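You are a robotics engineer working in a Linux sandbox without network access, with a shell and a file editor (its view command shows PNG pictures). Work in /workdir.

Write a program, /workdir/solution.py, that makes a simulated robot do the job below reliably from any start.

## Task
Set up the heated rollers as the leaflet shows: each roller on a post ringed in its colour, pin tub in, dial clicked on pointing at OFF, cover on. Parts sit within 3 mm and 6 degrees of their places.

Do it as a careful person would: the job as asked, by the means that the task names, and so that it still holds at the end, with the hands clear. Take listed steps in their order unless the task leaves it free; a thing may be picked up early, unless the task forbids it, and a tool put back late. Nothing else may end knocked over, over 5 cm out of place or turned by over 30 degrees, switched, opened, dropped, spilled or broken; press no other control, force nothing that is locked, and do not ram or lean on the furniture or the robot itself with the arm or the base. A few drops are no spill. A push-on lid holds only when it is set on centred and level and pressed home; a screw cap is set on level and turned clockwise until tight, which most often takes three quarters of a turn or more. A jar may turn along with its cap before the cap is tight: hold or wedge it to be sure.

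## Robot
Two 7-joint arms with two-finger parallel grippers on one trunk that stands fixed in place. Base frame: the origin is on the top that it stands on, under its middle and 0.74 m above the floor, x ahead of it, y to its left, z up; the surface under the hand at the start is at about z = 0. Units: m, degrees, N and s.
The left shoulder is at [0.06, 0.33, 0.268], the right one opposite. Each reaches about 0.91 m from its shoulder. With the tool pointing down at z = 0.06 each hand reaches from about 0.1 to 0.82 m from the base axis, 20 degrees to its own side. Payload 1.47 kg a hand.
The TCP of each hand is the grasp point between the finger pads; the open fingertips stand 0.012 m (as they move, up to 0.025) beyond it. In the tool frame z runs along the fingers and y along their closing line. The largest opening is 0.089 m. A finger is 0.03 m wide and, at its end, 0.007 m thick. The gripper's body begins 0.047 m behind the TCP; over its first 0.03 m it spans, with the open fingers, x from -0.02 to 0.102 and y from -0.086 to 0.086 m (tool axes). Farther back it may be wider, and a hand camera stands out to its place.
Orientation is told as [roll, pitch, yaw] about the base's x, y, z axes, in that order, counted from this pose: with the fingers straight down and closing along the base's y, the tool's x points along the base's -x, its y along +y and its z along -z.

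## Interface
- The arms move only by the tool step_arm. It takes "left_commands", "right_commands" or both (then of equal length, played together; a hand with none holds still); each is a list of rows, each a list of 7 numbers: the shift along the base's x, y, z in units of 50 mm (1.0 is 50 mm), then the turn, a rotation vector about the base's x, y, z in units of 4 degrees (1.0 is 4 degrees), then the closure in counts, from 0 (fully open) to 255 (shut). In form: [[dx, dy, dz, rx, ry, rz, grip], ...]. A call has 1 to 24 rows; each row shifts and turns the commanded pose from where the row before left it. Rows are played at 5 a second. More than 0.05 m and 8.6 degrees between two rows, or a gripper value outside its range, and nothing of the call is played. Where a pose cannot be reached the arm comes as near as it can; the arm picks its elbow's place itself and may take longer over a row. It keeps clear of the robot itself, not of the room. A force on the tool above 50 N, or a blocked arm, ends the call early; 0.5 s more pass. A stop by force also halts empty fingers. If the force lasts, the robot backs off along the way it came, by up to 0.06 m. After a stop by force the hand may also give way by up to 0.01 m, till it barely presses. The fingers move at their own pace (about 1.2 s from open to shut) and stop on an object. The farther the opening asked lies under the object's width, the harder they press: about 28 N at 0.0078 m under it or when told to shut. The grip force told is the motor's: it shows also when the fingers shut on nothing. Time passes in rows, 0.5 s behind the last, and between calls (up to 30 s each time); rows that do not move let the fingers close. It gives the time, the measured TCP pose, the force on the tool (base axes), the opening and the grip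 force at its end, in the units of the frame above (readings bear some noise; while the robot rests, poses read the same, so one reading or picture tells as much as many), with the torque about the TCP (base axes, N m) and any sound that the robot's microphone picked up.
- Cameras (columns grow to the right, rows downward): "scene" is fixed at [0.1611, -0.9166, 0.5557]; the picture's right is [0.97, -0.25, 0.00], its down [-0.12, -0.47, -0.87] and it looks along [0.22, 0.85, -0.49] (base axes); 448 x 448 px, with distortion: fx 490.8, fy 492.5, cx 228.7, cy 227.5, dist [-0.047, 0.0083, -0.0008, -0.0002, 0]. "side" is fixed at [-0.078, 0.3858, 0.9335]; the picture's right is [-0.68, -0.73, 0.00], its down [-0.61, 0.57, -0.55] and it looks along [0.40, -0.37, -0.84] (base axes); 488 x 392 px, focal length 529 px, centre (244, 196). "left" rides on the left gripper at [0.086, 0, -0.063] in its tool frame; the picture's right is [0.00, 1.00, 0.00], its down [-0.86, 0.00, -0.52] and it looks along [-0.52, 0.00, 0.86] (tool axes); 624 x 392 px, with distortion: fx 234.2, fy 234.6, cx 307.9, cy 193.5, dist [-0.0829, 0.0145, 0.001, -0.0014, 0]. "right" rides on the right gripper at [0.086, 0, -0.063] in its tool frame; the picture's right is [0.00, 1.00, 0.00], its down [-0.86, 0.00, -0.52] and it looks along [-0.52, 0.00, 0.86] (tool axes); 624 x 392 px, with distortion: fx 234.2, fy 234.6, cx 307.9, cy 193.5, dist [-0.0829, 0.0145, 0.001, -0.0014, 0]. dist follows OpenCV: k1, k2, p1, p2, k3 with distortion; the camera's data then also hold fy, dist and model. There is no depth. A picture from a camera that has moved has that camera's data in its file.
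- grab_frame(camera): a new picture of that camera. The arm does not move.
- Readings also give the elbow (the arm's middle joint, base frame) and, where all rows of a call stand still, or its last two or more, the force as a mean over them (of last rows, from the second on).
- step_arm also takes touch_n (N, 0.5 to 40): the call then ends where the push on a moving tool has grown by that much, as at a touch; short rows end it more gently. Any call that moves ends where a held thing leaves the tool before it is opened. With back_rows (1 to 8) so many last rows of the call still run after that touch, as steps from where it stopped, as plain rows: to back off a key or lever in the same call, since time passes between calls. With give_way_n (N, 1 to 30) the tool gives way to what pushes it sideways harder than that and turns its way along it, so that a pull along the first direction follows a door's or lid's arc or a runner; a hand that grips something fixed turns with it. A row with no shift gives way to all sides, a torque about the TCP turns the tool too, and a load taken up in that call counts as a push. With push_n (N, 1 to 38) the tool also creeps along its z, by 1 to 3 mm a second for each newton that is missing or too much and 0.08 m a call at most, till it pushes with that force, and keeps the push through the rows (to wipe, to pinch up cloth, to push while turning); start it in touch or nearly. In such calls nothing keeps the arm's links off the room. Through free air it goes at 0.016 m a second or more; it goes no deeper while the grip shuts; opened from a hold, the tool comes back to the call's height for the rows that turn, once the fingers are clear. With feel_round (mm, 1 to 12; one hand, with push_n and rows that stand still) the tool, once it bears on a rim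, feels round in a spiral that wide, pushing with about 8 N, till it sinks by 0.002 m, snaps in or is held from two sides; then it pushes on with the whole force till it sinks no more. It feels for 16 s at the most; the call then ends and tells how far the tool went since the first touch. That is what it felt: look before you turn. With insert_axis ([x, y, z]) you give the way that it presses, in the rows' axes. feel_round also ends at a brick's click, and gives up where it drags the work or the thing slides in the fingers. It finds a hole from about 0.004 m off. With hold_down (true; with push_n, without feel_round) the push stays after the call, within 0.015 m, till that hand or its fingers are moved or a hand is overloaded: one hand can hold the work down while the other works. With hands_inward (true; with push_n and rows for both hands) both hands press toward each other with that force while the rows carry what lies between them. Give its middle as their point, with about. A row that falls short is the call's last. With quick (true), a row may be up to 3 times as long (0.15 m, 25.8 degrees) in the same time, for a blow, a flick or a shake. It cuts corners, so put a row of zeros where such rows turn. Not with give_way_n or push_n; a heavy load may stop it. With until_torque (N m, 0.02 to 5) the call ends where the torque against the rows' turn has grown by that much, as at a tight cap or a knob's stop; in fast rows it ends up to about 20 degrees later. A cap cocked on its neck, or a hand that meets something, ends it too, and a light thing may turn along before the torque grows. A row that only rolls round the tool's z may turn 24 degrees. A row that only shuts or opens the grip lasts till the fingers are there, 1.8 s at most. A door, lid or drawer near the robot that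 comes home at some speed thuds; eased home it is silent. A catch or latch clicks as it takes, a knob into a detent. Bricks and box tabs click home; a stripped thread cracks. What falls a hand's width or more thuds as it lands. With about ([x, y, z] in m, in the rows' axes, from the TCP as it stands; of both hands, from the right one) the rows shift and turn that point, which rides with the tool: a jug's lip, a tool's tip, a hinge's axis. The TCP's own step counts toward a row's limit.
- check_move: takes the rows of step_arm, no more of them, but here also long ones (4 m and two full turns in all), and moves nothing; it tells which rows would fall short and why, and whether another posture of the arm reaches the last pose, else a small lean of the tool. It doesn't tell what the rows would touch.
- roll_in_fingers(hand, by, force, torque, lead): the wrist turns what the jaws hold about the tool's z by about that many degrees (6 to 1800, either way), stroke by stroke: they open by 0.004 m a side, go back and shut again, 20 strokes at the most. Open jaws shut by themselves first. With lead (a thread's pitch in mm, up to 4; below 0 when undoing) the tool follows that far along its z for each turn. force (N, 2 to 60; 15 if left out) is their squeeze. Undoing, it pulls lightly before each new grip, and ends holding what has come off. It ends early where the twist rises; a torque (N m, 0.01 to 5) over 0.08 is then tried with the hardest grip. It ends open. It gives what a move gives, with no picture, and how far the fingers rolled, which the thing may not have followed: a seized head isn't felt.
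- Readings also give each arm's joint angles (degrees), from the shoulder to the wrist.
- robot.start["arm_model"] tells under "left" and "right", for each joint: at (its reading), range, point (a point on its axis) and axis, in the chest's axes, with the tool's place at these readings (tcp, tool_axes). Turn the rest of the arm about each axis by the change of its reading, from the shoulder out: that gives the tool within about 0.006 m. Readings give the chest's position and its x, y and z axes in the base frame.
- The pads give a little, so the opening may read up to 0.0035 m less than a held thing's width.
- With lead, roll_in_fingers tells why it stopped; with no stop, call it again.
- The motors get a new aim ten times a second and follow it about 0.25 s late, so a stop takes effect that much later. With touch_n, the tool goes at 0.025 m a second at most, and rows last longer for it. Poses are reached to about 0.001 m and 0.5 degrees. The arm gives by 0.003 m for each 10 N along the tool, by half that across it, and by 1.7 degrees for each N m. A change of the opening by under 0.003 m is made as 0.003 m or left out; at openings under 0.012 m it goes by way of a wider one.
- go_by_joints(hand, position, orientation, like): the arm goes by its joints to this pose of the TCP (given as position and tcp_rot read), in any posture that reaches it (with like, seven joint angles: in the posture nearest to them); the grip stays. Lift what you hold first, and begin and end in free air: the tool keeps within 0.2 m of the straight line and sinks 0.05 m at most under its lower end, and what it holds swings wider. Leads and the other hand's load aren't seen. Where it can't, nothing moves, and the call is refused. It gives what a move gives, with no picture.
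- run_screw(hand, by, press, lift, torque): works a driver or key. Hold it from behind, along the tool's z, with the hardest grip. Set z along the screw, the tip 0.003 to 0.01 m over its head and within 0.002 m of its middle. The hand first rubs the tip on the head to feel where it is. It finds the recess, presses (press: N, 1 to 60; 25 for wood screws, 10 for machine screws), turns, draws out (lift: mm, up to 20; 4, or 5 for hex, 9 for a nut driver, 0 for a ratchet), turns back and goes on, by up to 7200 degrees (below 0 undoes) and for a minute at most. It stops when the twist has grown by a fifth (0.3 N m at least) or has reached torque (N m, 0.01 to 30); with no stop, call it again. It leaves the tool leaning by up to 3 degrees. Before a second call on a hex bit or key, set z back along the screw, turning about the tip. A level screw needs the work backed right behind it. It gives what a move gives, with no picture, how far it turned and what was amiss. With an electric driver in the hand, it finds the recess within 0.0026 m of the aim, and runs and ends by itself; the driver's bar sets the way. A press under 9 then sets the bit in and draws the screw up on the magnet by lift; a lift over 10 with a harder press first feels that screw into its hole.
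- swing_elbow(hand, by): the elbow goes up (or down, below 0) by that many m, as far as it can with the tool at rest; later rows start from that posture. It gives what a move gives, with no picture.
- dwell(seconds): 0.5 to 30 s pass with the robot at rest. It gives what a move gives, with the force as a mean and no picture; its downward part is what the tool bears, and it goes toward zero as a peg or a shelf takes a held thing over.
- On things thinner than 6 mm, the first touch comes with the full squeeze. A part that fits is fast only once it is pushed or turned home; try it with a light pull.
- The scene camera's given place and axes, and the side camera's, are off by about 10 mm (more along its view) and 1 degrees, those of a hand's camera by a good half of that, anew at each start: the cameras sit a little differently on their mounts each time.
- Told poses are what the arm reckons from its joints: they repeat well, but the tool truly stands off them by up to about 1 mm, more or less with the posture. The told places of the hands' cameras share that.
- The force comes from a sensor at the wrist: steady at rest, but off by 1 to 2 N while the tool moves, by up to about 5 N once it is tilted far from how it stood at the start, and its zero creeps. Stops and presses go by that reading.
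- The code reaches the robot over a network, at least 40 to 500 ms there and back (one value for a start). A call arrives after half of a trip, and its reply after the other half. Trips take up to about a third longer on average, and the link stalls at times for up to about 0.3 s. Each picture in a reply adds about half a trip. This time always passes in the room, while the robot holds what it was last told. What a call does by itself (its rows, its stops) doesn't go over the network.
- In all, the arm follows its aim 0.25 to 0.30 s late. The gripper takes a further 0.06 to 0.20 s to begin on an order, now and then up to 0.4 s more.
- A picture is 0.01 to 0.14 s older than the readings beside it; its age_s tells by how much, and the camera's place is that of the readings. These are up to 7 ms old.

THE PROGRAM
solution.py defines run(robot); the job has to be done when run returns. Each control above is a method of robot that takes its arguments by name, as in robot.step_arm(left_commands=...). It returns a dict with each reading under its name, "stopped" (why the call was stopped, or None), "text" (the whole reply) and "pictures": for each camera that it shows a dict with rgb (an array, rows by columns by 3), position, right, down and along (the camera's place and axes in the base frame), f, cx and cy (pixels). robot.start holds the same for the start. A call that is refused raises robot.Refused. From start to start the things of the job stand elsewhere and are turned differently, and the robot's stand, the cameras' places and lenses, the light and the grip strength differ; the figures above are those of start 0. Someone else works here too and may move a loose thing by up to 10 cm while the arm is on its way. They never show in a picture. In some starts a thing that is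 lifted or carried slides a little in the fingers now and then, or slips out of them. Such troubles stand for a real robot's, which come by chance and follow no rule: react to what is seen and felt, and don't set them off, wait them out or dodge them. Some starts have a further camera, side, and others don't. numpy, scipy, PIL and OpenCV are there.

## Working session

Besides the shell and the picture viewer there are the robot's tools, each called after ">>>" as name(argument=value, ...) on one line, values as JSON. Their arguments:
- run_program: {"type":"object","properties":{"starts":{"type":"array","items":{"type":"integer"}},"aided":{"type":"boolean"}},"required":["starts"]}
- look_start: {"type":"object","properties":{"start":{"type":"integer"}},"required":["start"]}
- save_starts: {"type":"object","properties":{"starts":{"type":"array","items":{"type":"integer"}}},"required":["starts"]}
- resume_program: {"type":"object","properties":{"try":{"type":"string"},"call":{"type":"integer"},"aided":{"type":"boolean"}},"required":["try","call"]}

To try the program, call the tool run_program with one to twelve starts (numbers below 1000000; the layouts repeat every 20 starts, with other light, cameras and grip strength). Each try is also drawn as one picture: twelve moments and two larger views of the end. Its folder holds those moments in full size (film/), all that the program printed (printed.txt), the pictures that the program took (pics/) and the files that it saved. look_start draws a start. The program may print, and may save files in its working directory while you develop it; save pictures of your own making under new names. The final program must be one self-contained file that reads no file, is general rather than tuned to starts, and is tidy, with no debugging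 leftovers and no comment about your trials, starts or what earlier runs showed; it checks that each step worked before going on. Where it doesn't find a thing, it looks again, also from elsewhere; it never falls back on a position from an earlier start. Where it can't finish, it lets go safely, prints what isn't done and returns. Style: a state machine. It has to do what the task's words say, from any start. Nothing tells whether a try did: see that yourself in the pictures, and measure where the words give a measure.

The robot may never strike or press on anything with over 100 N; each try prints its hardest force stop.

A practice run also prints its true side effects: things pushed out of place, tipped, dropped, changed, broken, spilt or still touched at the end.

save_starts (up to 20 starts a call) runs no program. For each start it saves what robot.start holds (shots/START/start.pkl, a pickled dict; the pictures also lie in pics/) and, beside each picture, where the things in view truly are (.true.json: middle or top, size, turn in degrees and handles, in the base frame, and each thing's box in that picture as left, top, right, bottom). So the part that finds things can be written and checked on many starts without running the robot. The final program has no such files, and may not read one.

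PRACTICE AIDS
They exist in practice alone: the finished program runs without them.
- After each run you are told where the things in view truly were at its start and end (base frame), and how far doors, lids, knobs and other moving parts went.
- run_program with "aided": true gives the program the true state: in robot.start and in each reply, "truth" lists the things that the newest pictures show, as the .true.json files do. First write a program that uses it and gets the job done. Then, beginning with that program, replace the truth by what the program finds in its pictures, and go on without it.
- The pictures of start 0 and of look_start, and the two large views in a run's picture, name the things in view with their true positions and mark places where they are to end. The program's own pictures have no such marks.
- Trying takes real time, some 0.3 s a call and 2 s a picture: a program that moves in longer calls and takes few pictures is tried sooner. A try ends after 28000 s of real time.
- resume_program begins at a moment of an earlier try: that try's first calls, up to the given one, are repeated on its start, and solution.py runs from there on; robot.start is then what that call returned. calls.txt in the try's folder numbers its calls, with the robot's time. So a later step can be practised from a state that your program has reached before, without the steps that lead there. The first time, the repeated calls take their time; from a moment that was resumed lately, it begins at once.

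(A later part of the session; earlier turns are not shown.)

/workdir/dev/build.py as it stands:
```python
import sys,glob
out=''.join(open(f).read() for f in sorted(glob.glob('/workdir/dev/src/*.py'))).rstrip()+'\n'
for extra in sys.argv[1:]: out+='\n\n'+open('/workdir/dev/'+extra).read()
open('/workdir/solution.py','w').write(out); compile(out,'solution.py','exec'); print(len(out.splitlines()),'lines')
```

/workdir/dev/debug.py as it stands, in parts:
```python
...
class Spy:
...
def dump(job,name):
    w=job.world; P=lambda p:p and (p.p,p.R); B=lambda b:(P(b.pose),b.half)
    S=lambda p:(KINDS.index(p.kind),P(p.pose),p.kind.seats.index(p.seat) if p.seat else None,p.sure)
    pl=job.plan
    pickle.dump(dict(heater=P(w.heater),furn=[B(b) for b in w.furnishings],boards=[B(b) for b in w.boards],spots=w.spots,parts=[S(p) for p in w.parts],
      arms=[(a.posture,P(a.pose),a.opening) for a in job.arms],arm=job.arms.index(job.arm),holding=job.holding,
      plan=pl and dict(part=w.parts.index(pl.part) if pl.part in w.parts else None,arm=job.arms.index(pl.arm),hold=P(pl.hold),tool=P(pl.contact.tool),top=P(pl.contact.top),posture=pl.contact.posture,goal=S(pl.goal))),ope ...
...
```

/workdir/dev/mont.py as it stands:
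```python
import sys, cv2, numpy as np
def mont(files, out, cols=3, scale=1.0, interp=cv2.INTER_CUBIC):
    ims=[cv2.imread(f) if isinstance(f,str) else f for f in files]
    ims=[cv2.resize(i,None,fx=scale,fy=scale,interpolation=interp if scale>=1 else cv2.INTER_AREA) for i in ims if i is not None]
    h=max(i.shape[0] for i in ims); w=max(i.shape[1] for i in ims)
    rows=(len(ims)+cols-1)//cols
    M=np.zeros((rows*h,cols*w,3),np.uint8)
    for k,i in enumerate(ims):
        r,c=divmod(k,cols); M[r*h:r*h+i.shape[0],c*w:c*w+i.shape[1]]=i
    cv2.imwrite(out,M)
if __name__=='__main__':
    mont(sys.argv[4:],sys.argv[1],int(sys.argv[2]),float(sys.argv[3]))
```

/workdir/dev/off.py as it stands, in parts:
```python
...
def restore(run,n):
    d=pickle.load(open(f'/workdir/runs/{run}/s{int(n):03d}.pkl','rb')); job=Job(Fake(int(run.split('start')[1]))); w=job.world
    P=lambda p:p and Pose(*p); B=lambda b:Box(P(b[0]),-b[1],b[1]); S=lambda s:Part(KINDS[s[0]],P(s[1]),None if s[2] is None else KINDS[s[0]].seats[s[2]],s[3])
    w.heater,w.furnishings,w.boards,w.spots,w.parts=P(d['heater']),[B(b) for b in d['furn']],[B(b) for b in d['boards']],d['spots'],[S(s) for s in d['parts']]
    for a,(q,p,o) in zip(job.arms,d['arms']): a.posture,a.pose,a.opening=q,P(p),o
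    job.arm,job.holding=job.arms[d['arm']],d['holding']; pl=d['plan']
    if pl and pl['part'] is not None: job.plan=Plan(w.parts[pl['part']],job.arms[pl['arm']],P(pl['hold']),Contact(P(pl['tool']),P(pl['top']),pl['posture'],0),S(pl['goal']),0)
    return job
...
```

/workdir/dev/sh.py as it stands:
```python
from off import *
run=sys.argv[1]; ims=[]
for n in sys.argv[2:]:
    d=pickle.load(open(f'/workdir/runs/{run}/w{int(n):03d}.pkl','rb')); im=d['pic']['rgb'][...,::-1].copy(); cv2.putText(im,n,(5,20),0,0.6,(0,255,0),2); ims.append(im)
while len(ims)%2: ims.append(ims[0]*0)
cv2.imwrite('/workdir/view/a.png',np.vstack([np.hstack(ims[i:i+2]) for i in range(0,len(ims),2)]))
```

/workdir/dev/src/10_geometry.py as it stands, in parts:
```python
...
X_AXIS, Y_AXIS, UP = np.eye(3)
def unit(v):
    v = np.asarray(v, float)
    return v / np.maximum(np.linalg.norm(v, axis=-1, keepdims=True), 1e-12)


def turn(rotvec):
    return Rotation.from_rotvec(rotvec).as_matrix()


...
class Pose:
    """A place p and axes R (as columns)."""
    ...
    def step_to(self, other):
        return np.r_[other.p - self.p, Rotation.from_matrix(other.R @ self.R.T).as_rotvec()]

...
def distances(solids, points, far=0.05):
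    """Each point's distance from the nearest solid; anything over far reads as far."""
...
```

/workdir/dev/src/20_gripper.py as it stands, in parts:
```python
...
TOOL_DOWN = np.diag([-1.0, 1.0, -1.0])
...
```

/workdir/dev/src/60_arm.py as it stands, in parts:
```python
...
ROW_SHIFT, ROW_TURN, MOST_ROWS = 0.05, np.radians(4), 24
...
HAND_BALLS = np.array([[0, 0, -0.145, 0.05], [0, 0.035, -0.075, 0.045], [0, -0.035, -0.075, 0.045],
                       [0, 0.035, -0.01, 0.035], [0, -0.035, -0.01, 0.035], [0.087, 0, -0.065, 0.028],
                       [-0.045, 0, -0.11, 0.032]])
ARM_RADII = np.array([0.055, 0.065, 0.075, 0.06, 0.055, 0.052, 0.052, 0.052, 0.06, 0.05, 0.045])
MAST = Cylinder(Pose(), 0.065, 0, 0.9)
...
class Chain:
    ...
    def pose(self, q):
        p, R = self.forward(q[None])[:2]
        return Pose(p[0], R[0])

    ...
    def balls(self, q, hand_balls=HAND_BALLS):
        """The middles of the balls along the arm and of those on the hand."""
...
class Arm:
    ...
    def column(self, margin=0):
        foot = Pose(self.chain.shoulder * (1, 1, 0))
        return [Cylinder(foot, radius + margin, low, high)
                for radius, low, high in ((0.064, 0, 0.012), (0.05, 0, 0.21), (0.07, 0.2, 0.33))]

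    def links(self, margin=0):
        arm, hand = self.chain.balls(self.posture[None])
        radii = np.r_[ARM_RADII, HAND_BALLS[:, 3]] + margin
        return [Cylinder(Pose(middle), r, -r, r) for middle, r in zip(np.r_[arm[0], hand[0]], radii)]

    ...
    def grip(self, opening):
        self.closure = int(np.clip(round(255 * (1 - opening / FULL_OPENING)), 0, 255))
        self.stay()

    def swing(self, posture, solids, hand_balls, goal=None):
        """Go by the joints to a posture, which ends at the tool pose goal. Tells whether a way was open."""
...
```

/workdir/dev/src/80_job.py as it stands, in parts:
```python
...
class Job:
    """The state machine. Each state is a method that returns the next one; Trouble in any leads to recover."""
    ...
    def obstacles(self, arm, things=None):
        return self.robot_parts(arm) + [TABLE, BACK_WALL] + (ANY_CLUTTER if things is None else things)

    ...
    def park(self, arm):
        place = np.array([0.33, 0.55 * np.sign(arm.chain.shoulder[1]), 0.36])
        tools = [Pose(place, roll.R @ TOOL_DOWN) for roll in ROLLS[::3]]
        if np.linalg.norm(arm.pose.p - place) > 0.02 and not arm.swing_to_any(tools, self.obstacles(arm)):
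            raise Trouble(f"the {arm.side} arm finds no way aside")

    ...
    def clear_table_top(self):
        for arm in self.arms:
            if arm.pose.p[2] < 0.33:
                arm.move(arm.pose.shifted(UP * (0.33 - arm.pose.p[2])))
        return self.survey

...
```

>>> run_program(starts=[17,16,13], aided=true)

```text
start 17: the program ran to its end; ended at 113 s after 60 calls; force stops 0; side effects: none; picture: runs/010_start17/film.png
truly, at the start (base frame, m): roller heater middle [0.285, 0.018, 0.051], turned -96.0 degrees; pink hair roller middle [0.422, 0.45, 0.042], turned -90.0 degrees; pink hair roller middle [0.315, 0.316, 0.042], turned 2.0 degrees; pink hair roller middle [0.258, 0.45, 0.042], turned -90.0 degrees; purple hair roller middle [0.422, 0.384, 0.042], turned -90.0 degrees; purple hair roller middle [0.402, 0.229, 0.042], turned 85.0 degrees; purple hair roller middle [0.258, 0.384, 0.042], turned -90.0 degrees; purple hair roller middle [0.227, 0.298, 0.042], turned 35.0 degrees; teal hair roller middle [0.444, 0.322, 0.042], turned -61.0 degrees; teal hair roller middle [0.366, 0.438, 0.042], turned 129.0 degrees; teal hair roller middle [0.34, 0.252, 0.042], turned -90.0 degrees; teal hair roller middle [0.311, 0.388, 0.042], turned -60.0 degrees; pin tub middle [0.245, -0.231, 0.033], turned -90.0 degrees; roller cover middle [0.399, -0.301, 0.065], turned -90.0 degrees; heat dial middle [0.248, -0.382, 0.017], turned 154.0 degrees; roller set leaflet middle [0.589, 0.068, 0.133], turned -87.0 degrees
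truly, at the end (base frame, m): roller heater middle [0.285, 0.018, 0.051], turned -96.0 degrees; pink hair roller middle [0.422, 0.45, 0.042], turned -90.0 degrees; pink hair roller middle [0.315, 0.316, 0.042], turned 2.0 degrees; pink hair roller middle [0.258, 0.45, 0.042], turned -90.0 degrees; purple hair roller middle [0.422, 0.384, 0.042], turned -90.0 degrees; purple hair roller middle [0.402, 0.229, 0.042], turned 85.0 degrees; purple hair roller middle [0.258, 0.384, 0.042], turned -90.0 degrees; purple hair roller middle [0.227, 0.298, 0.042], turned 35.0 degrees; teal hair roller middle [0.444, 0.322, 0.042], turned -61.0 degrees; teal hair roller middle [0.366, 0.438, 0.042], turned 129.0 degrees; teal hair roller middle [0.34, 0.252, 0.042], turned -90.0 degrees; teal hair roller middle [0.311, 0.388, 0.042], turned -60.0 degrees; pin tub middle [0.245, -0.231, 0.033], turned -90.0 degrees; roller cover middle [0.399, -0.301, 0.065], turned -90.0 degrees; heat dial middle [0.248, -0.382, 0.017], turned 154.0 degrees; blue scarf middle [0.369, -0.528, 0.027], its own corners [[0.435, -0.459, 0.004], [0.279, -0.467, 0.004], [0.283, -0.576, 0.004], [0.466, -0.604, 0.006]], 28% lying open
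approach: there is no way to the pin tub
not done

start 16: the program ran to its end; ended at 186 s after 97 calls; force stops 0; side effects: roller dial is still touched; picture: runs/010_start16/film.png
truly, at the start (base frame, m): roller heater middle [0.296, 0.022, 0.051], turned -83.0 degrees; pink hair roller middle [0.339, 0.456, 0.042], turned 99.0 degrees; pink hair roller middle [0.29, 0.318, 0.042], turned -90.0 degrees; pink hair roller middle [0.208, 0.45, 0.042], turned -90.0 degrees; purple hair roller middle [0.389, 0.375, 0.042], turned 97.0 degrees; purple hair roller middle [0.372, 0.252, 0.042], turned -90.0 degrees; purple hair roller middle [0.208, 0.384, 0.042], turned -90.0 degrees; purple hair roller middle [0.048, 0.244, 0.034], turned 50.0 degrees; teal hair roller middle [0.372, 0.318, 0.042], turned -90.0 degrees; teal hair roller middle [0.264, 0.449, 0.042], turned 55.0 degrees; teal hair roller middle [0.309, 0.233, 0.042], turned 149.0 degrees; teal hair roller middle [0.275, 0.399, 0.042], turned 16.0 degrees; pin tub middle [0.195, -0.231, 0.033], turned -90.0 degrees; roller cover middle [0.349, -0.301, 0.065], turned -90.0 degrees; heat dial middle [0.172, -0.404, 0.017], turned 149.0 degrees; lid board middle [0.307, -0.301, 0.004], turned -90.0 degrees
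truly, at the end (base frame, m): roller heater middle [0.296, 0.022, 0.051], turned -83.0 degrees; pink hair roller middle [0.339, 0.456, 0.042], turned 99.0 degrees; pink hair roller middle [0.29, 0.318, 0.042], turned -90.0 degrees; pink hair roller middle [0.208, 0.45, 0.042], turned -90.0 degrees; purple hair roller middle [0.389, 0.375, 0.042], turned 97.0 degrees; purple hair roller middle [0.372, 0.252, 0.042], turned -90.0 degrees; purple hair roller middle [0.208, 0.384, 0.042], turned -90.0 degrees; purple hair roller middle [0.048, 0.244, 0.034], turned 50.0 degrees; teal hair roller middle [0.372, 0.318, 0.042], turned -90.0 degrees; teal hair roller middle [0.264, 0.449, 0.042], turned 55.0 degrees; teal hair roller middle [0.309, 0.233, 0.042], turned 149.0 degrees; teal hair roller middle [0.275, 0.399, 0.042], turned 16.0 degrees; pin tub middle [0.362, -0.094, 0.067], turned -90.0 degrees; roller cover middle [0.349, -0.301, 0.065], turned -90.0 degrees; heat dial middle [0.449, -0.436, 0.233], turned -166.0 degrees; blue scarf middle [0.319, -0.528, 0.027], its own corners [[0.385, -0.459, 0.004], [0.229, -0.467, 0.004], [0.233, -0.576, 0.004], [0.416, -0.604, 0.006]], 28% lying open
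carry: there is no way to carry the dial
not done

start 13: the program ran to its end; ended at 154 s after 84 calls; force stops 0; side effects: none; picture: runs/010_start13/film.png
truly, at the start (base frame, m): roller heater middle [0.282, -0.067, 0.051], turned 3.0 degrees; pink hair roller middle [0.392, 0.363, 0.042], turned 148.0 degrees; pink hair roller middle [0.34, 0.218, 0.042], turned -90.0 degrees; pink hair roller middle [0.238, 0.365, 0.042], turned -143.0 degrees; purple hair roller middle [0.407, 0.282, 0.042], turned 95.0 degrees; purple hair roller middle [0.451, 0.161, 0.042], turned 108.0 degrees; purple hair roller middle [0.258, 0.284, 0.042], turned -90.0 degrees; purple hair roller middle [0.151, 0.143, 0.034], turned -30.0 degrees; teal hair roller middle [0.498, 0.227, 0.012], turned 93.0 degrees; teal hair roller middle [0.315, 0.369, 0.042], turned -122.0 degrees; teal hair roller middle [0.375, 0.169, 0.042], turned -91.0 degrees; teal hair roller middle [0.317, 0.288, 0.042], turned -91.0 degrees; pin tub middle [0.236, -0.363, 0.033], turned 171.0 degrees; roller cover middle [0.399, -0.401, 0.065], turned -90.0 degrees; heat dial middle [0.272, -0.456, 0.017], turned -8.0 degrees; roller set leaflet middle [0.613, -0.084, 0.133], turned -91.0 degrees
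truly, at the end (base frame, m): roller heater middle [0.282, -0.067, 0.051], turned 3.0 degrees; pink hair roller middle [0.392, 0.363, 0.042], turned 148.0 degrees; pink hair roller middle [0.34, 0.218, 0.042], turned -90.0 degrees; pink hair roller middle [0.238, 0.365, 0.042], turned -143.0 degrees; purple hair roller middle [0.407, 0.282, 0.042], turned 95.0 degrees; purple hair roller middle [0.451, 0.161, 0.042], turned 108.0 degrees; purple hair roller middle [0.258, 0.284, 0.042], turned -90.0 degrees; purple hair roller middle [0.151, 0.143, 0.034], turned -30.0 degrees; teal hair roller middle [0.498, 0.227, 0.012], turned 93.0 degrees; teal hair roller middle [0.315, 0.369, 0.042], turned -122.0 degrees; teal hair roller middle [0.375, 0.169, 0.042], turned -91.0 degrees; teal hair roller middle [0.317, 0.288, 0.042], turned -91.0 degrees; pin tub middle [0.402, -0.008, 0.067], turned -122.0 degrees; roller cover middle [0.399, -0.401, 0.065], turned -90.0 degrees; heat dial middle [0.272, -0.456, 0.017], turned -8.0 degrees; roller set leaflet middle [0.613, -0.084, 0.133], turned -91.0 degrees
choose: no dial can be reached
not done
```

```bash
cd /workdir/runs; for s in 17 16 13; do echo == $s; sed -n '/FOUND/,$p' 010_start$s/log.txt | cut -c1-260; done
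```

```text
== 17
[80] FOUND [('pink', [0.314, 0.317, 0.008], 0, np.True_), ('pink', [0.421, 0.451, 0.008], 0, np.True_), ('pink', [0.257, 0.45, 0.008], 0, np.True_), ('purp', [0.226, 0.298, 0.008], 0, np.True_), ('purp', [0.258, 0.384, 0.008], 0, np.True_), ('purp', [0.422, 0.
[80] STATE choose s003
[80] PLAN pin tub [ 0.2434 -0.2295  0.008 ] tilt 0 left phi 0 cost 0.2 seat
[80] STATE approach s004
[111]   step l 1  [0.4118, 0.1915, 0.3216] [2.0, 11.1, 120.5] F [-0.1, 0.0, 0.1] w 0.0581   
[111] REFUSED go_by_joints {'hand': 'left', 'position': [0.24340581970762493, -0.22950033324934363, 0.20541843990114328], 'orientation': [-0.0070684709994047815, -0.004080983617018239, -7.021998920643912], 'like': [71.83044677778433, 24.00956044893535, 0.00128
[113]   go_b l 0  [0.3597, 0.0395, 0.3356] [0.0, 0.1, 55.4] F [0.4, -0.1, 0.4] w 0.0581 [42, -12, 1, 112, 0, 80, -81]  {'like_off': 1.5}
[113] REFUSED go_by_joints {'hand': 'left', 'position': [0.24340581970762493, -0.22950033324934363, 0.20541843990114328], 'orientation': [-0.0070684709994047815, -0.004080983617018239, -7.021998920643912], 'like': [71.83044677778433, 24.00956044893535, 0.00128
[113] TROUBLE there is no way to the pin tub
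[113] STATE recover s005
[113] STATE give_up s006
== 16
[90] FOUND [('pink', [0.341, 0.455, 0.008], 0, np.True_), ('pink', [0.291, 0.318, 0.008], 0, np.True_), ('pink', [0.21, 0.45, 0.008], 0, np.True_), ('purp', [0.05, 0.245, -0.0], 0, np.True_), ('purp', [0.372, 0.251, 0.008], 0, np.True_), ('purp', [0.21, 0.384,
[90] STATE choose s003
[90] PLAN pin tub [ 0.1941 -0.2304  0.008 ] tilt 0 right phi 30 cost 2.4 seat
[90] STATE approach s004
[123]   go_b l 0  [0.3294, 0.5503, 0.3598] [-0.1, 0.2, 135.0] F [-0.5, 0.1, 0.1] w 0.0888 [-37, -25, -2, 119, -1, 85, -84]  {'like_off': 2.1}
[125]   step r 1  [0.3304, -0.5499, 0.3601] [-0.1, -0.1, 134.9] F [0.0, 0.0, 0.1] w 0.0581   
[129]   go_b r 0  [0.1985, -0.2304, 0.2067] [0.0, 29.9, -9.1] F [0.5, -0.1, -0.2] w 0.0581 [20, -38, -3, 153, 12, 92, -155]  {'like_off': 2.2}
[131]   step r 4  [0.1991, -0.2322, 0.1096] [-0.2, 30.4, -8.8] F [0.7, -0.1, 0.1] w 0.0581   
[132] LOOK 19 right look
[132] refit sup 0.53 [58] [ 1.3886 -1.5686  0.0221] [ 0.0165 -0.0064 -0.0007]
[132] STATE grasp s005
[133]   step r 1  [0.2006, -0.2324, 0.1101] [0.3, 29.9, -9.1] F [0.2, 0.0, 0.1] w 0.0581   
[136]   step r 13 {'touch_n': 4} [0.2004, -0.2322, 0.0588] [-0.2, 30.3, -8.8] F [0.2, -0.1, 0.0] w 0.0581   
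[138]   step r 1  [0.2003, -0.2323, 0.059] [-0.2, 30.2, -8.7] F [0.1, -0.1, 0.2] w 0.0466   
[140]   step r 5  [0.2001, -0.233, 0.1091] [-0.1, 30.0, -8.8] F [0.1, 0.0, -0.7] w 0.0466   
[142]   step r 4  [0.1999, -0.2326, 0.2066] [-0.1, 30.0, -8.8] F [0.2, 0.0, -0.8] w 0.0466   
[142] STATE carry s006
[144]   go_b r 0  [0.3663, -0.0945, 0.2057] [-0.2, 30.3, -8.2] F [0.1, 0.0, -0.6] w 0.0466 [25, 5, 2, 115, 17, 86, -150]  {'like_off': 2.2}
[144] STATE align s007
[145]   step r 2  [0.3656, -0.0949, 0.1791] [-0.3, 30.4, -8.2] F [-0.1, -0.2, -0.5] w 0.0466   
[146] LOOK 20 right look
[146] hold sup 0.20 [45] [-0.1299 -0.094   0.0119] [-0.0087 -0.0011 -0.0036]
[146] heater sup 0.96 [370] [ 1.945  -0.6879  0.2014] [ 0.0586  0.0111 -0.1402]
[148]   step r 5  [0.3679, -0.0961, 0.1126] [-0.3, 30.4, -8.2] F [0.2, 0.0, -0.5] w 0.0466   
[149] LOOK 21 right look
[149] hold sup 0.37 [46] [-0.3177 -0.105   0.1633] [-0.0007  0.0805  0.0014]
[149] heater sup 0.96 [245] [0.0305 0.144  0.0877] [ 0.0199 -0.0049 -0.0026]
[151]   step r 1  [0.3672, -0.0956, 0.1106] [0.2, 30.0, -8.5] F [0.3, 0.0, -0.5] w 0.0466   
[151] STATE insert s008
[154]   step r 11 {'touch_n': 12} [0.3673, -0.0952, 0.0943] [-0.3, 30.3, -8.2] F [0.2, 0.2, -0.5] w 0.0466   
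[155]   step r 2 {'touch_n': 8} [0.3673, -0.0953, 0.0932] [-0.2, 30.3, -8.2] F [-0.6, -0.5, 2.9] w 0.0466   
[155] height -5.843032820998517e-05
[155] STATE release s009
[157]   step r 1  [0.3674, -0.0952, 0.092] [-0.3, 30.3, -8.7] F [0.1, 0.1, 0.0] w 0.0577   
[158]   step r 5  [0.3673, -0.0959, 0.1423] [-0.2, 30.2, -8.7] F [0.1, 0.2, 0.0] w 0.0577   
[160]   step r 2  [0.3675, -0.0954, 0.1827] [-0.2, 30.2, -8.7] F [0.0, 0.1, 0.0] w 0.0577   
[161] LOOK 22 right look
[161] seated? pin tub sup 0.60 [57] False [-0.0744  0.0633 -1.8443] [ -0.0137   0.1887 -56.9864]
[161] NOT SEATED?
[161] STATE choose s010
[161] PLAN dial [ 0.1711 -0.4027  0.0079] tilt 0 right phi 15 cost 5.0 seat
[161] STATE approach s011
[164]   step r 1  [0.3676, -0.0957, 0.1825] [-0.2, 30.3, -8.7] F [0.2, 0.1, 0.1] w 0.0437   
[166]   go_b r 0  [0.4736, -0.2728, 0.3354] [0.0, -0.2, -80.5] F [-0.1, 0.1, 0.2] w 0.0437 [8, -12, 0, 112, 0, 80, -91]  {'like_off': 0.2}
[168]   go_b r 0  [0.5798, -0.4244, 0.3768] [-50.1, 48.2, 120.8] F [-0.4, 0.3, 0.1] w 0.0437 [-2, -18, -1, 134, 92, 1, -59]  {'like_off': 0.5}
[171]   go_b r 0  [0.1747, -0.4007, 0.1862] [-0.2, 14.9, 28.5] F [-0.1, 0.1, 0.2] w 0.0437 [-6, -24, -4, 152, 168, -64, -31]  {'like_off': 2.7}
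[172]   step r 4  [0.174, -0.4011, 0.0892] [0.1, 15.2, 28.5] F [-0.6, 0.7, 0.5] w 0.0437   
[173] LOOK 23 right look
[173] refit sup 0.76 [34] [ 1.2036 -2.3777  0.0845] [ 0.0013 -0.0006  0.0001]
[173] mark [-0.      0.     -0.2739]
[173] STATE grasp s012
[175]   step r 1  [0.1753, -0.4037, 0.0896] [0.2, 14.7, 29.0] F [-0.2, 0.3, 0.2] w 0.0437   
[178]   step r 13 {'touch_n': 4} [0.175, -0.4034, 0.0386] [0.1, 15.2, 28.5] F [0.0, 0.3, 0.3] w 0.0437   
[180]   step r 1  [0.1751, -0.4033, 0.0385] [0.1, 15.2, 28.5] F [-0.1, 0.3, 0.7] w 0.0337   
[182]   step r 5  [0.1749, -0.4031, 0.0887] [0.1, 15.2, 28.5] F [-0.1, 0.2, -0.1] w 0.0337   
[184]   step r 4  [0.1754, -0.4032, 0.1854] [0.1, 15.2, 28.5] F [0.0, 0.4, 0.0] w 0.0337   
[184] STATE carry s013
[186]   go_b r 0  [0.4326, -0.4319, 0.247] [-47.7, -4.4, 62.6] F [-0.5, 0.4, 0.1] w 0.0337 [13, -26, -3, 153, 112, -27, 5]  {'like_off': 0.2}
[186] REFUSED go_by_joints {'hand': 'right', 'position': [0.48595784200082137, -0.17388910935468782, 0.296162564608945], 'orientation': [-53.349519402890444, -11.680816147899666, 112.82230777255364], 'like': [29.615062352827163, -29.119769465511705, -2.2765720
[186] TROUBLE there is no way to carry the dial
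[186] STATE recover s014
[186] STATE give_up s015
== 13
[85] FOUND [('pink', [0.237, 0.365, 0.008], 0, np.True_), ('pink', [0.39, 0.363, 0.008], 0, np.True_), ('pink', [0.338, 0.216, 0.074], 178, np.False_), ('purp', [0.257, 0.284, 0.008], 0, np.True_), ('purp', [0.405, 0.282, 0.008], 0, np.True_), ('purp', [0.15, 
[85] STATE choose s003
[85] PLAN pin tub [ 0.2322 -0.3634  0.0081] tilt 0 right phi 30 cost 2.3 seat
[85] STATE approach s004
[118]   go_b l 0  [0.3309, 0.5493, 0.3593] [-0.1, 0.1, 134.9] F [0.0, -0.2, 0.1] w 0.0888 [-37, -25, -2, 119, -1, 85, -83]  {'like_off': 2.4}
[120]   step r 1  [0.33, -0.55, 0.3601] [0.1, 0.1, 135.0] F [-0.1, 0.2, 0.2] w 0.058   
[123]   go_b r 0  [0.2359, -0.3617, 0.207] [0.0, 30.2, 25.5] F [0.1, -0.2, 0.1] w 0.058 [-23, -37, 24, 151, -1, 90, 148]  {'like_off': 0.7}
[125]   step r 4  [0.2374, -0.361, 0.1102] [0.0, 29.9, 25.4] F [-0.3, 0.5, 0.0] w 0.058   
[126] LOOK 19 right look
[126] refit sup 0.67 [58] [ 2.2266 -0.9278 -0.0626] [0.0038 0.0064 0.0005]
[126] STATE grasp s005
[127]   step r 1  [0.239, -0.3622, 0.1102] [0.0, 29.8, 25.5] F [0.1, 0.2, 0.2] w 0.058   
[130]   step r 13 {'touch_n': 4} [0.2388, -0.3623, 0.0598] [0.1, 30.3, 25.5] F [0.0, -0.1, 0.2] w 0.058   
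[132]   step r 1  [0.2389, -0.3622, 0.0599] [0.1, 30.3, 25.5] F [-0.1, 0.0, 0.3] w 0.0465   
[134]   step r 5  [0.2388, -0.3621, 0.11] [0.1, 30.3, 25.5] F [-0.3, 0.3, -0.6] w 0.0465   
[136]   step r 4  [0.2388, -0.3629, 0.2063] [0.1, 30.3, 25.5] F [0.1, 0.3, -0.9] w 0.0465   
[136] STATE carry s006
[138]   go_b r 0  [0.4008, -0.0029, 0.206] [0.3, 30.3, 93.5] F [0.3, 0.5, -1.2] w 0.0465 [53, 20, 0, 95, -19, 89, 144]  {'like_off': 0.3}
[138] STATE align s007
[140]   step r 2  [0.4012, -0.0035, 0.1802] [-0.2, 30.2, 93.2] F [0.1, 0.2, -0.7] w 0.0465   
[140] LOOK 20 right look
[140] hold sup 0.15 [46] [ 0.0416  0.0821 -0.0003] [ 0.001   0.017  -0.0009]
[140] heater sup 0.93 [353] [-0.2576  0.1213 -0.0257] [ 0.0381 -0.0402 -0.7498]
[142]   step r 5  [0.4016, -0.0038, 0.1143] [-0.2, 30.2, 92.2] F [0.0, 0.5, -0.3] w 0.0465   
[144] LOOK 21 right look
[144] hold sup 0.24 [46] [ 0.185   0.1398 -0.0202] [-0.0012 -0.0151 -0.0032]
[144] heater sup 0.87 [241] [-0.1942 -0.4573 -0.0991] [ 0.0742 -0.0296 -0.001 ]
[145]   step r 1  [0.4017, -0.005, 0.1105] [0.4, 30.4, 92.5] F [0.0, -0.1, -0.8] w 0.0465   
[145] STATE insert s008
[147]   step r 10 {'touch_n': 12} [0.4016, -0.0053, 0.0955] [-0.2, 30.3, 92.7] F [0.2, 0.3, -0.8] w 0.0465   
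[148]   step r 2 {'touch_n': 8} [0.4018, -0.0051, 0.094] [0.0, 30.1, 92.3] F [0.6, -0.7, 4.3] w 0.0465   
[148] height 0.00022029104055323878
[148] STATE release s009
[150]   step r 1  [0.4018, -0.005, 0.094] [-0.1, 30.1, 92.3] F [0.0, 0.4, 0.2] w 0.0577   
[152]   step r 5  [0.401, -0.0045, 0.1419] [-0.1, 30.0, 92.3] F [-0.1, -0.1, -0.1] w 0.0577   
[153]   step r 2  [0.4008, -0.005, 0.1828] [-0.1, 30.0, 92.3] F [-0.3, 0.1, -0.7] w 0.0577   
[154] LOOK 22 right look
[154] seated? pin tub sup 0.41 [58] False [-0.1295  0.2933 -0.2026] [-0.2927 -0.2037 92.6724]
[154] NOT SEATED?
[154] STATE choose s010
[154] TROUBLE no dial can be reached
[154] STATE recover s011
[154] STATE give_up s012
```

```bash
cd /workdir/runs; grep -h REFUSED 010_start*/log.txt | sed 's/\([0-9]\.[0-9][0-9][0-9]\)[0-9]*/\1/g'; grep -h FOUND 010_start*/log.txt | sed 's/np\.//g'; cd ../dev; python sh.py 010_start16 19 20 21 22 23
```

```text
[186] REFUSED go_by_joints {'hand': 'right', 'position': [0.485, -0.173, 0.296], 'orientation': [-53.349, -11.680, 112.822], 'like': [29.615, -29.119, -2.276, 153.865, 65.327, 2.643, 36.045]} it found no way there; nothing moved
[111] REFUSED go_by_joints {'hand': 'left', 'position': [0.243, -0.229, 0.205], 'orientation': [-0.007, -0.004, -7.021], 'like': [71.830, 24.009, 0.001, 88.934, -0.007, 67.056, -115.184]} it found no way there; nothing moved
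[113] REFUSED go_by_joints {'hand': 'left', 'position': [0.243, -0.229, 0.205], 'orientation': [-0.007, -0.004, -7.021], 'like': [71.830, 24.009, 0.001, 88.934, -0.007, 67.056, -115.184]} it found no way there; nothing moved
[85] FOUND [('pink', [0.237, 0.365, 0.008], 0, True_), ('pink', [0.39, 0.363, 0.008], 0, True_), ('pink', [0.338, 0.216, 0.074], 178, False_), ('purp', [0.257, 0.284, 0.008], 0, True_), ('purp', [0.405, 0.282, 0.008], 0, True_), ('purp', [0.15, 0.142, -0.0], 0, True_), ('purp', [0.449, 0.162, 0.008], 0, True_), ('teal', [0.314, 0.369, 0.008], 0, True_), ('teal', [0.315, 0.288, 0.008], 0, True_), ('teal', [0.374, 0.169, 0.008], 0, True_), ('teal', [0.462, 0.225, 0.012], 90, False_), ('pin ', [0.232, -0.363, 0.008], 0, True_), ('dial', [0.266, -0.458, 0.008], 12, True_), ('cove', [0.398, -0.403, 0.008], 0, True)]
[90] FOUND [('pink', [0.341, 0.455, 0.008], 0, True_), ('pink', [0.291, 0.318, 0.008], 0, True_), ('pink', [0.21, 0.45, 0.008], 0, True_), ('purp', [0.05, 0.245, -0.0], 0, True_), ('purp', [0.372, 0.251, 0.008], 0, True_), ('purp', [0.21, 0.384, 0.008], 0, True_), ('purp', [0.39, 0.374, 0.008], 0, True_), ('teal', [0.31, 0.233, 0.008], 0, True_), ('teal', [0.266, 0.449, 0.008], 0, True_), ('teal', [0.373, 0.317, 0.008], 0, True_), ('teal', [0.276, 0.399, 0.008], 0, True_), ('pin ', [0.194, -0.23, 0.008], 0, True_), ('dial', [0.171, -0.403, 0.008], 0, True_), ('cove', [0.348, -0.302, 0.008], 0, True)]
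[80] FOUND [('pink', [0.314, 0.317, 0.008], 0, True_), ('pink', [0.421, 0.451, 0.008], 0, True_), ('pink', [0.257, 0.45, 0.008], 0, True_), ('purp', [0.226, 0.298, 0.008], 0, True_), ('purp', [0.258, 0.384, 0.008], 0, True_), ('purp', [0.422, 0.385, 0.008], 0, True_), ('purp', [0.402, 0.23, 0.008], 0, True_), ('teal', [0.444, 0.324, 0.008], 0, True_), ('teal', [0.365, 0.439, 0.008], 0, True_), ('teal', [0.339, 0.253, 0.008], 0, True_), ('teal', [0.31, 0.389, 0.008], 0, True_), ('pin ', [0.243, -0.23, 0.008], 0, True_), ('dial', [0.246, -0.38, 0.008], 0, True_), ('cove', [0.397, -0.3, 0.008], 0, True)]
```

View /workdir/view/a.png

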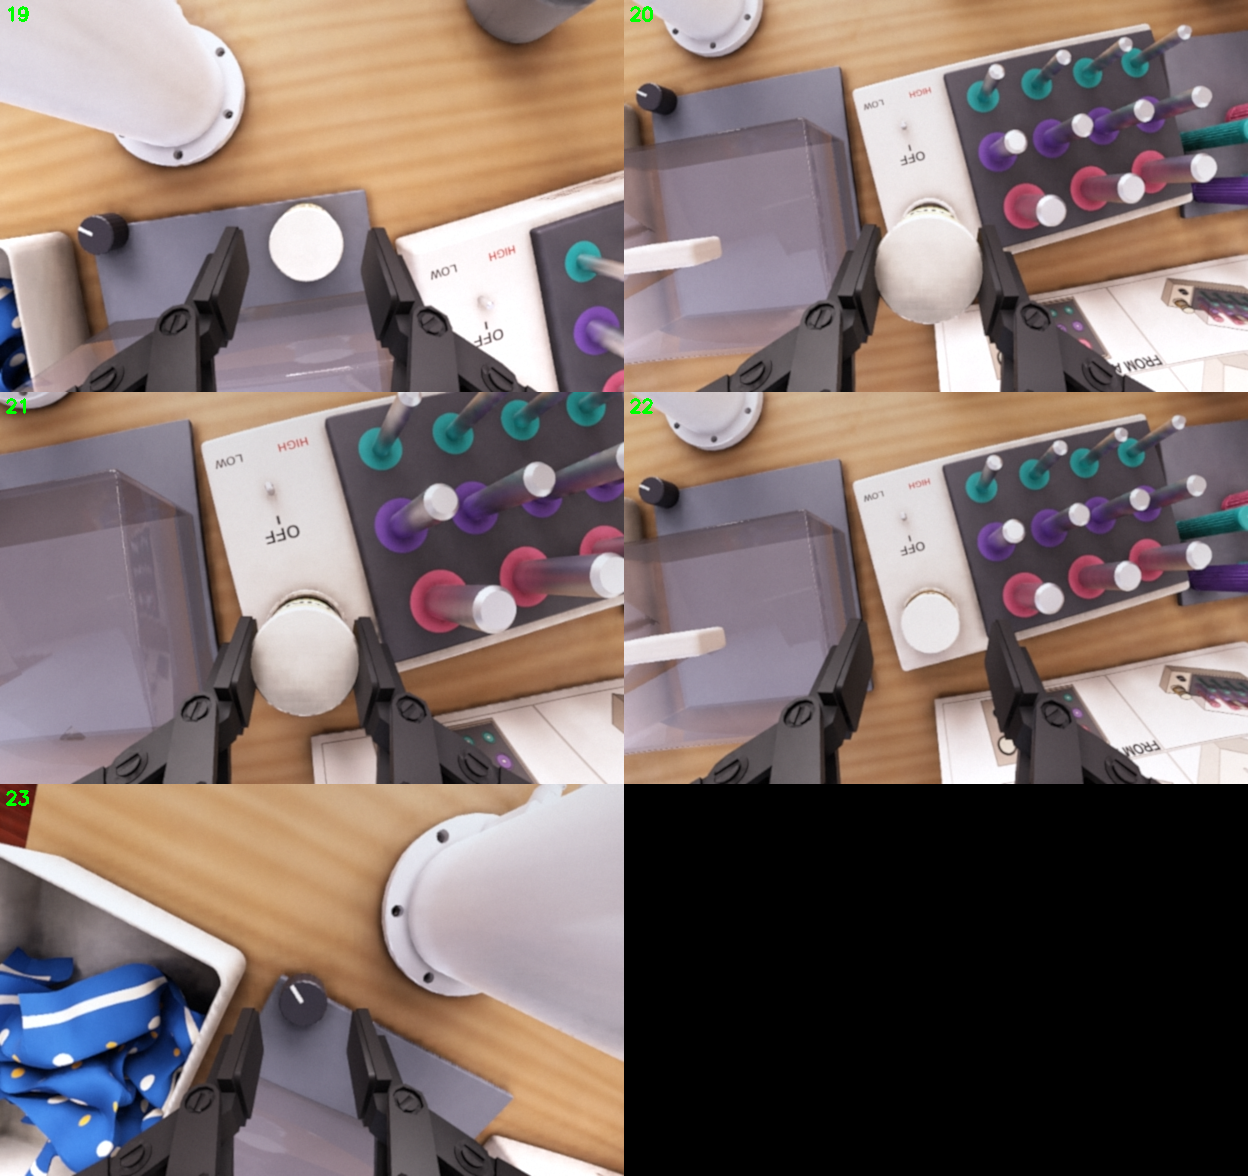

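```bash
cd /workdir/dev; cat probe_ref.py; cat > t19.py <<'E'
from off import *
job=restore('010_start17',5); L=job.arms[1]; R=job.arms[0]
print(np.degrees(L.chain.limits).round().tolist()); print(L.chain.points.round(3), np.degrees(L.chain.given))
q=np.radians([71.830, 24.009, 0.001, 88.934, -0.007, 67.056, -115.184])
arm,hand=L.chain.balls(q[None])
print('R posture',np.degrees(R.posture).round())
for n,S in (('mast',[MAST]),('col',R.column()),('links',R.links())):
    print(n,(distances(S,arm[0],0.3)-ARM_RADII).round(3),(distances(S,hand[0],0.3)-HAND_BALLS[:,3]).round(3))
E
python t19.py; tail -5 ../runs/010_start17/calls.txt | cut -c1-200; grep -h "check" ../runs/00[89]*/log.txt | cut -c1-330 | head -5
```

```text
def run(robot):
    job=Job(Spy(robot)); job.clear_table_top(); R,L=job.arms
    job.park(R); print('right',np.degrees(R.posture).round())
    mid=np.radians([43,-12,1,112,0,80,-72])
    L.swing(mid,job.obstacles(L),HAND_BALLS)
    for x,y,z in((0.243,-0.229,0.205),(0.243,-0.229,0.25),(0.243,-0.229,0.3),(0.243,-0.15,0.205),(0.28,-0.229,0.205),(0.32,-0.229,0.205),(0.2,-0.15,0.205),(0.17,-0.1,0.205),(0.32,-0.3,0.205)):
        for yaw in(11,101):
            g=Pose((x,y,z),turn(UP*np.radians(yaw))@TOOL_DOWN)
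            r=robot.check_move(left_commands=L.rows(g,0.03))
            o,q=L.chain.postures(g.p[None],g.R[None]); q=q[L.chain.strain(q).argmin()]
            try:
                rr=robot.go_by_joints(hand='left',position=g.p.tolist(),orientation=[0,0,yaw],like=np.degrees(q).tolist()); ok='OK'; L.read(rr); L.swing(mid,job.obstacles(L),HAND_BALLS)
            except robot.Refused as e: ok='REFUSED'
            print(x,y,z,yaw,ok,'room %.3f'%L.chain.room(q[None],job.robot_parts(L),HAND_BALLS)[0],np.degrees(q).round().astype(int),r['text'][:260].replace('\n',' ') if 'left hand would fall short' in r else '')
[[-175.0, 175.0], [-116.0, 118.0], [-175.0, 175.0], [-3.0, 181.0], [-175.0, 175.0], [-95.0, 178.0], [-175.0, 175.0]]
[[ 0.06   0.33   0.268]
 [ 0.06   0.33   0.268]
 [-0.039  0.254  0.533]
 [ 0.004  0.275  0.555]
 [ 0.312  0.439  0.592]
 [ 0.312  0.439  0.592]
 [ 0.379  0.475  0.495]] [-37.69 -25.16  10.23 121.5    4.42  83.39 151.06]
R posture [-38. -25.  -1. 119.  -1.  86.   6.]
mast [0.15  0.107 0.065 0.048 0.04  0.051 0.076 0.111 0.145 0.22  0.225] [0.22  0.205 0.246 0.215 0.256 0.176 0.268]
col [0.245 0.235 0.225 0.24  0.245 0.248 0.237 0.193 0.146 0.135 0.113] [0.091 0.116 0.076 0.126 0.086 0.05  0.145]
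links [0.245 0.235 0.225 0.24  0.24  0.204 0.171 0.144 0.122 0.127 0.146] [0.15  0.19  0.171 0.236 0.219 0.136 0.218]
54 78.7 s go_by_joints
55 79.5 s step_arm
56 79.7 s grab_frame
57 111.2 s step_arm
58 112.8 s go_by_joints
```

```bash
cd /workdir/runs; ls; cat 009*/printed.txt | cut -c1-330
```

```text
002_start0
003_start0
004_start0
004_start14
004_start2
004_start5
005_start1
005_start3
005_start4
006_start17
007_start17
008_start13
008_start16
008_start17
009_start17
010_start13
010_start16
010_start17
right [-37. -25.  -2. 119.  -1.  86. -83.]
0.243 -0.229 0.205 11 REFUSED room 0.031 [ 72  24   0  89   0  67 -97] left hand would fall short: row 11 (row 11: the arm would meet the other arm; short by 0.029 m and 5.0 degrees; no clear posture reaches the last pose from here; it does with the tool turned by [-12.0, 8.0, 0.0] degrees about the base axes)
0.243 -0.229 0.205 101 REFUSED room 0.040 [72 24  0 89  0 67 -7] left hand would fall short: row 11 (row 11: the arm would meet the other arm; short by 0.005 m and 1.0 degrees; no clear posture reaches the last pose from here; it does with the tool turned by [-15.0, -3.0, 0.0] degrees about the base axes)
0.243 -0.229 0.25 11 REFUSED room 0.031 [ 72  23   0  83   0  74 -97] left hand would fall short: row 11 (row 11: the arm would meet the other arm; short by 0.014 m and 2.0 degrees; no clear posture reaches the last pose from here; it does with the tool turned by [-12.0, 8.0, 0.0] degrees about the base axes)
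0.243 -0.229 0.25 101 OK room 0.040 [72 23  0 83  0 74 -7] 
0.243 -0.229 0.3 11 OK room 0.041 [ 72  23   0  75   0  82 -97] 
0.243 -0.229 0.3 101 OK room 0.041 [72 23  0 75  0 82 -7] 
0.243 -0.15 0.205 11 OK room 0.057 [  69    9    0  109    0   61 -100] 
0.243 -0.15 0.205 101 OK room 0.057 [ 69   9   0 109   0  61 -10] 
0.28 -0.229 0.205 11 OK room 0.054 [  68   27    0   85    0   68 -100] 
0.28 -0.229 0.205 101 OK room 0.054 [ 69  27   0  85   0  68 -10] 
0.32 -0.229 0.205 11 OK room 0.051 [  65   30    0   80    0   70 -104] 
0.32 -0.229 0.205 101 OK room 0.051 [ 65  30   0  80   0  70 -14] 
0.2 -0.15 0.205 11 OK room 0.034 [ 74   7   0 112   0  61 -95] 
0.2 -0.15 0.205 101 OK room 0.034 [ 74   7   0 112   0  61  -5] 
0.17 -0.1 0.205 11 OK room 0.023 [ 76  -3   0 125   0  59 -93] 
0.17 -0.1 0.205 101 OK room 0.023 [ 76  -3   0 125   0  59  -3] 
0.32 -0.3 0.205 11 OK room 0.042 [  68   49    0   49    0   82 -101] 
0.32 -0.3 0.205 101 OK room 0.042 [ 68  49   0  49   0  82 -11] 
```

```bash
cd /workdir/dev; cat > probe_ref.py <<'E'
def run(robot):
    import re
    job=Job(Spy(robot)); job.clear_table_top(); R,L=job.arms
    job.park(R); out=[]
    mid=np.radians([43,-12,1,112,0,80,-72])
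    L.swing(mid,job.obstacles(L),HAND_BALLS); L.grip(0.045)
    def probe(tag,centre,direction,z,rot,far,near):
        a=Pose(np.r_[centre+direction*far,z],rot); b=Pose(np.r_[centre+direction*near,z],rot)
        s=L.pose.step_to(a); rows=[[*map(float,np.r_[s[:3]/ROW_SHIFT,s[3:]/ROW_TURN]),L.closure]]
        rows+=[[*map(float,(b.p-a.p)/23/ROW_SHIFT),0,0,0,L.closure]]*23
        r=robot.check_move(left_commands=rows); t=r['text'].replace('\n',' ')
        out.append((tag,a.p,b.p,rot,t,R.posture))
    for z in(0.05,0.12,0.2,0.27):
        for yaw in range(-90,181,45):
            probe('other',np.array([0.06,-0.33]),unit([1,0.6]),z,turn(UP*np.radians(yaw))@TOOL_DOWN,0.33,0.1)
    L.swing(np.radians([0,-12,1,112,0,80,-72-43]),job.obstacles(L),HAND_BALLS)
    for z in(0.03,0.06,0.12):
        for tilt in(0,30,45,60,80):
            for roll in(0,90):
                probe('own',np.array([0.06,0.33]),unit([1,0]),z,turn(Y_AXIS*np.radians(tilt))@turn(UP*np.radians(roll))@TOOL_DOWN,0.28,0.05)
    pickle.dump(out,open('probe.pkl','wb'))
E
python build.py debug.py probe_ref.py
```

```text
1906 lines
```

>>> run_program(starts=[17], aided=true)

```text
start 17: the program ran to its end; ended at 18 s after 62 calls; force stops 0; side effects: none; picture: runs/011_start17/film.png
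truly, at the start (base frame, m): roller heater middle [0.285, 0.018, 0.051], turned -96.0 degrees; pink hair roller middle [0.422, 0.45, 0.042], turned -90.0 degrees; pink hair roller middle [0.315, 0.316, 0.042], turned 2.0 degrees; pink hair roller middle [0.258, 0.45, 0.042], turned -90.0 degrees; purple hair roller middle [0.422, 0.384, 0.042], turned -90.0 degrees; purple hair roller middle [0.402, 0.229, 0.042], turned 85.0 degrees; purple hair roller middle [0.258, 0.384, 0.042], turned -90.0 degrees; purple hair roller middle [0.227, 0.298, 0.042], turned 35.0 degrees; teal hair roller middle [0.444, 0.322, 0.042], turned -61.0 degrees; teal hair roller middle [0.366, 0.438, 0.042], turned 129.0 degrees; teal hair roller middle [0.34, 0.252, 0.042], turned -90.0 degrees; teal hair roller middle [0.311, 0.388, 0.042], turned -60.0 degrees; pin tub middle [0.245, -0.231, 0.033], turned -90.0 degrees; roller cover middle [0.399, -0.301, 0.065], turned -90.0 degrees; heat dial middle [0.248, -0.382, 0.017], turned 154.0 degrees; roller set leaflet middle [0.589, 0.068, 0.133], turned -87.0 degrees
truly, at the end (base frame, m): roller heater middle [0.285, 0.018, 0.051], turned -96.0 degrees; pink hair roller middle [0.422, 0.45, 0.042], turned -90.0 degrees; pink hair roller middle [0.315, 0.316, 0.042], turned 2.0 degrees; pink hair roller middle [0.258, 0.45, 0.042], turned -90.0 degrees; purple hair roller middle [0.422, 0.384, 0.042], turned -90.0 degrees; purple hair roller middle [0.402, 0.229, 0.042], turned 85.0 degrees; purple hair roller middle [0.258, 0.384, 0.042], turned -90.0 degrees; purple hair roller middle [0.227, 0.298, 0.042], turned 35.0 degrees; teal hair roller middle [0.444, 0.322, 0.042], turned -61.0 degrees; teal hair roller middle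 [0.366, 0.438, 0.042], turned 129.0 degrees; teal hair roller middle [0.34, 0.252, 0.042], turned -90.0 degrees; teal hair roller middle [0.311, 0.388, 0.042], turned -60.0 degrees; pin tub middle [0.245, -0.231, 0.033], turned -90.0 degrees; roller cover middle [0.399, -0.301, 0.065], turned -90.0 degrees; heat dial middle [0.248, -0.382, 0.017], turned 154.0 degrees; blue scarf middle [0.369, -0.528, 0.027], its own corners [[0.435, -0.459, 0.004], [0.279, -0.467, 0.004], [0.283, -0.576, 0.004], [0.466, -0.604, 0.006]], 28% lying open
```

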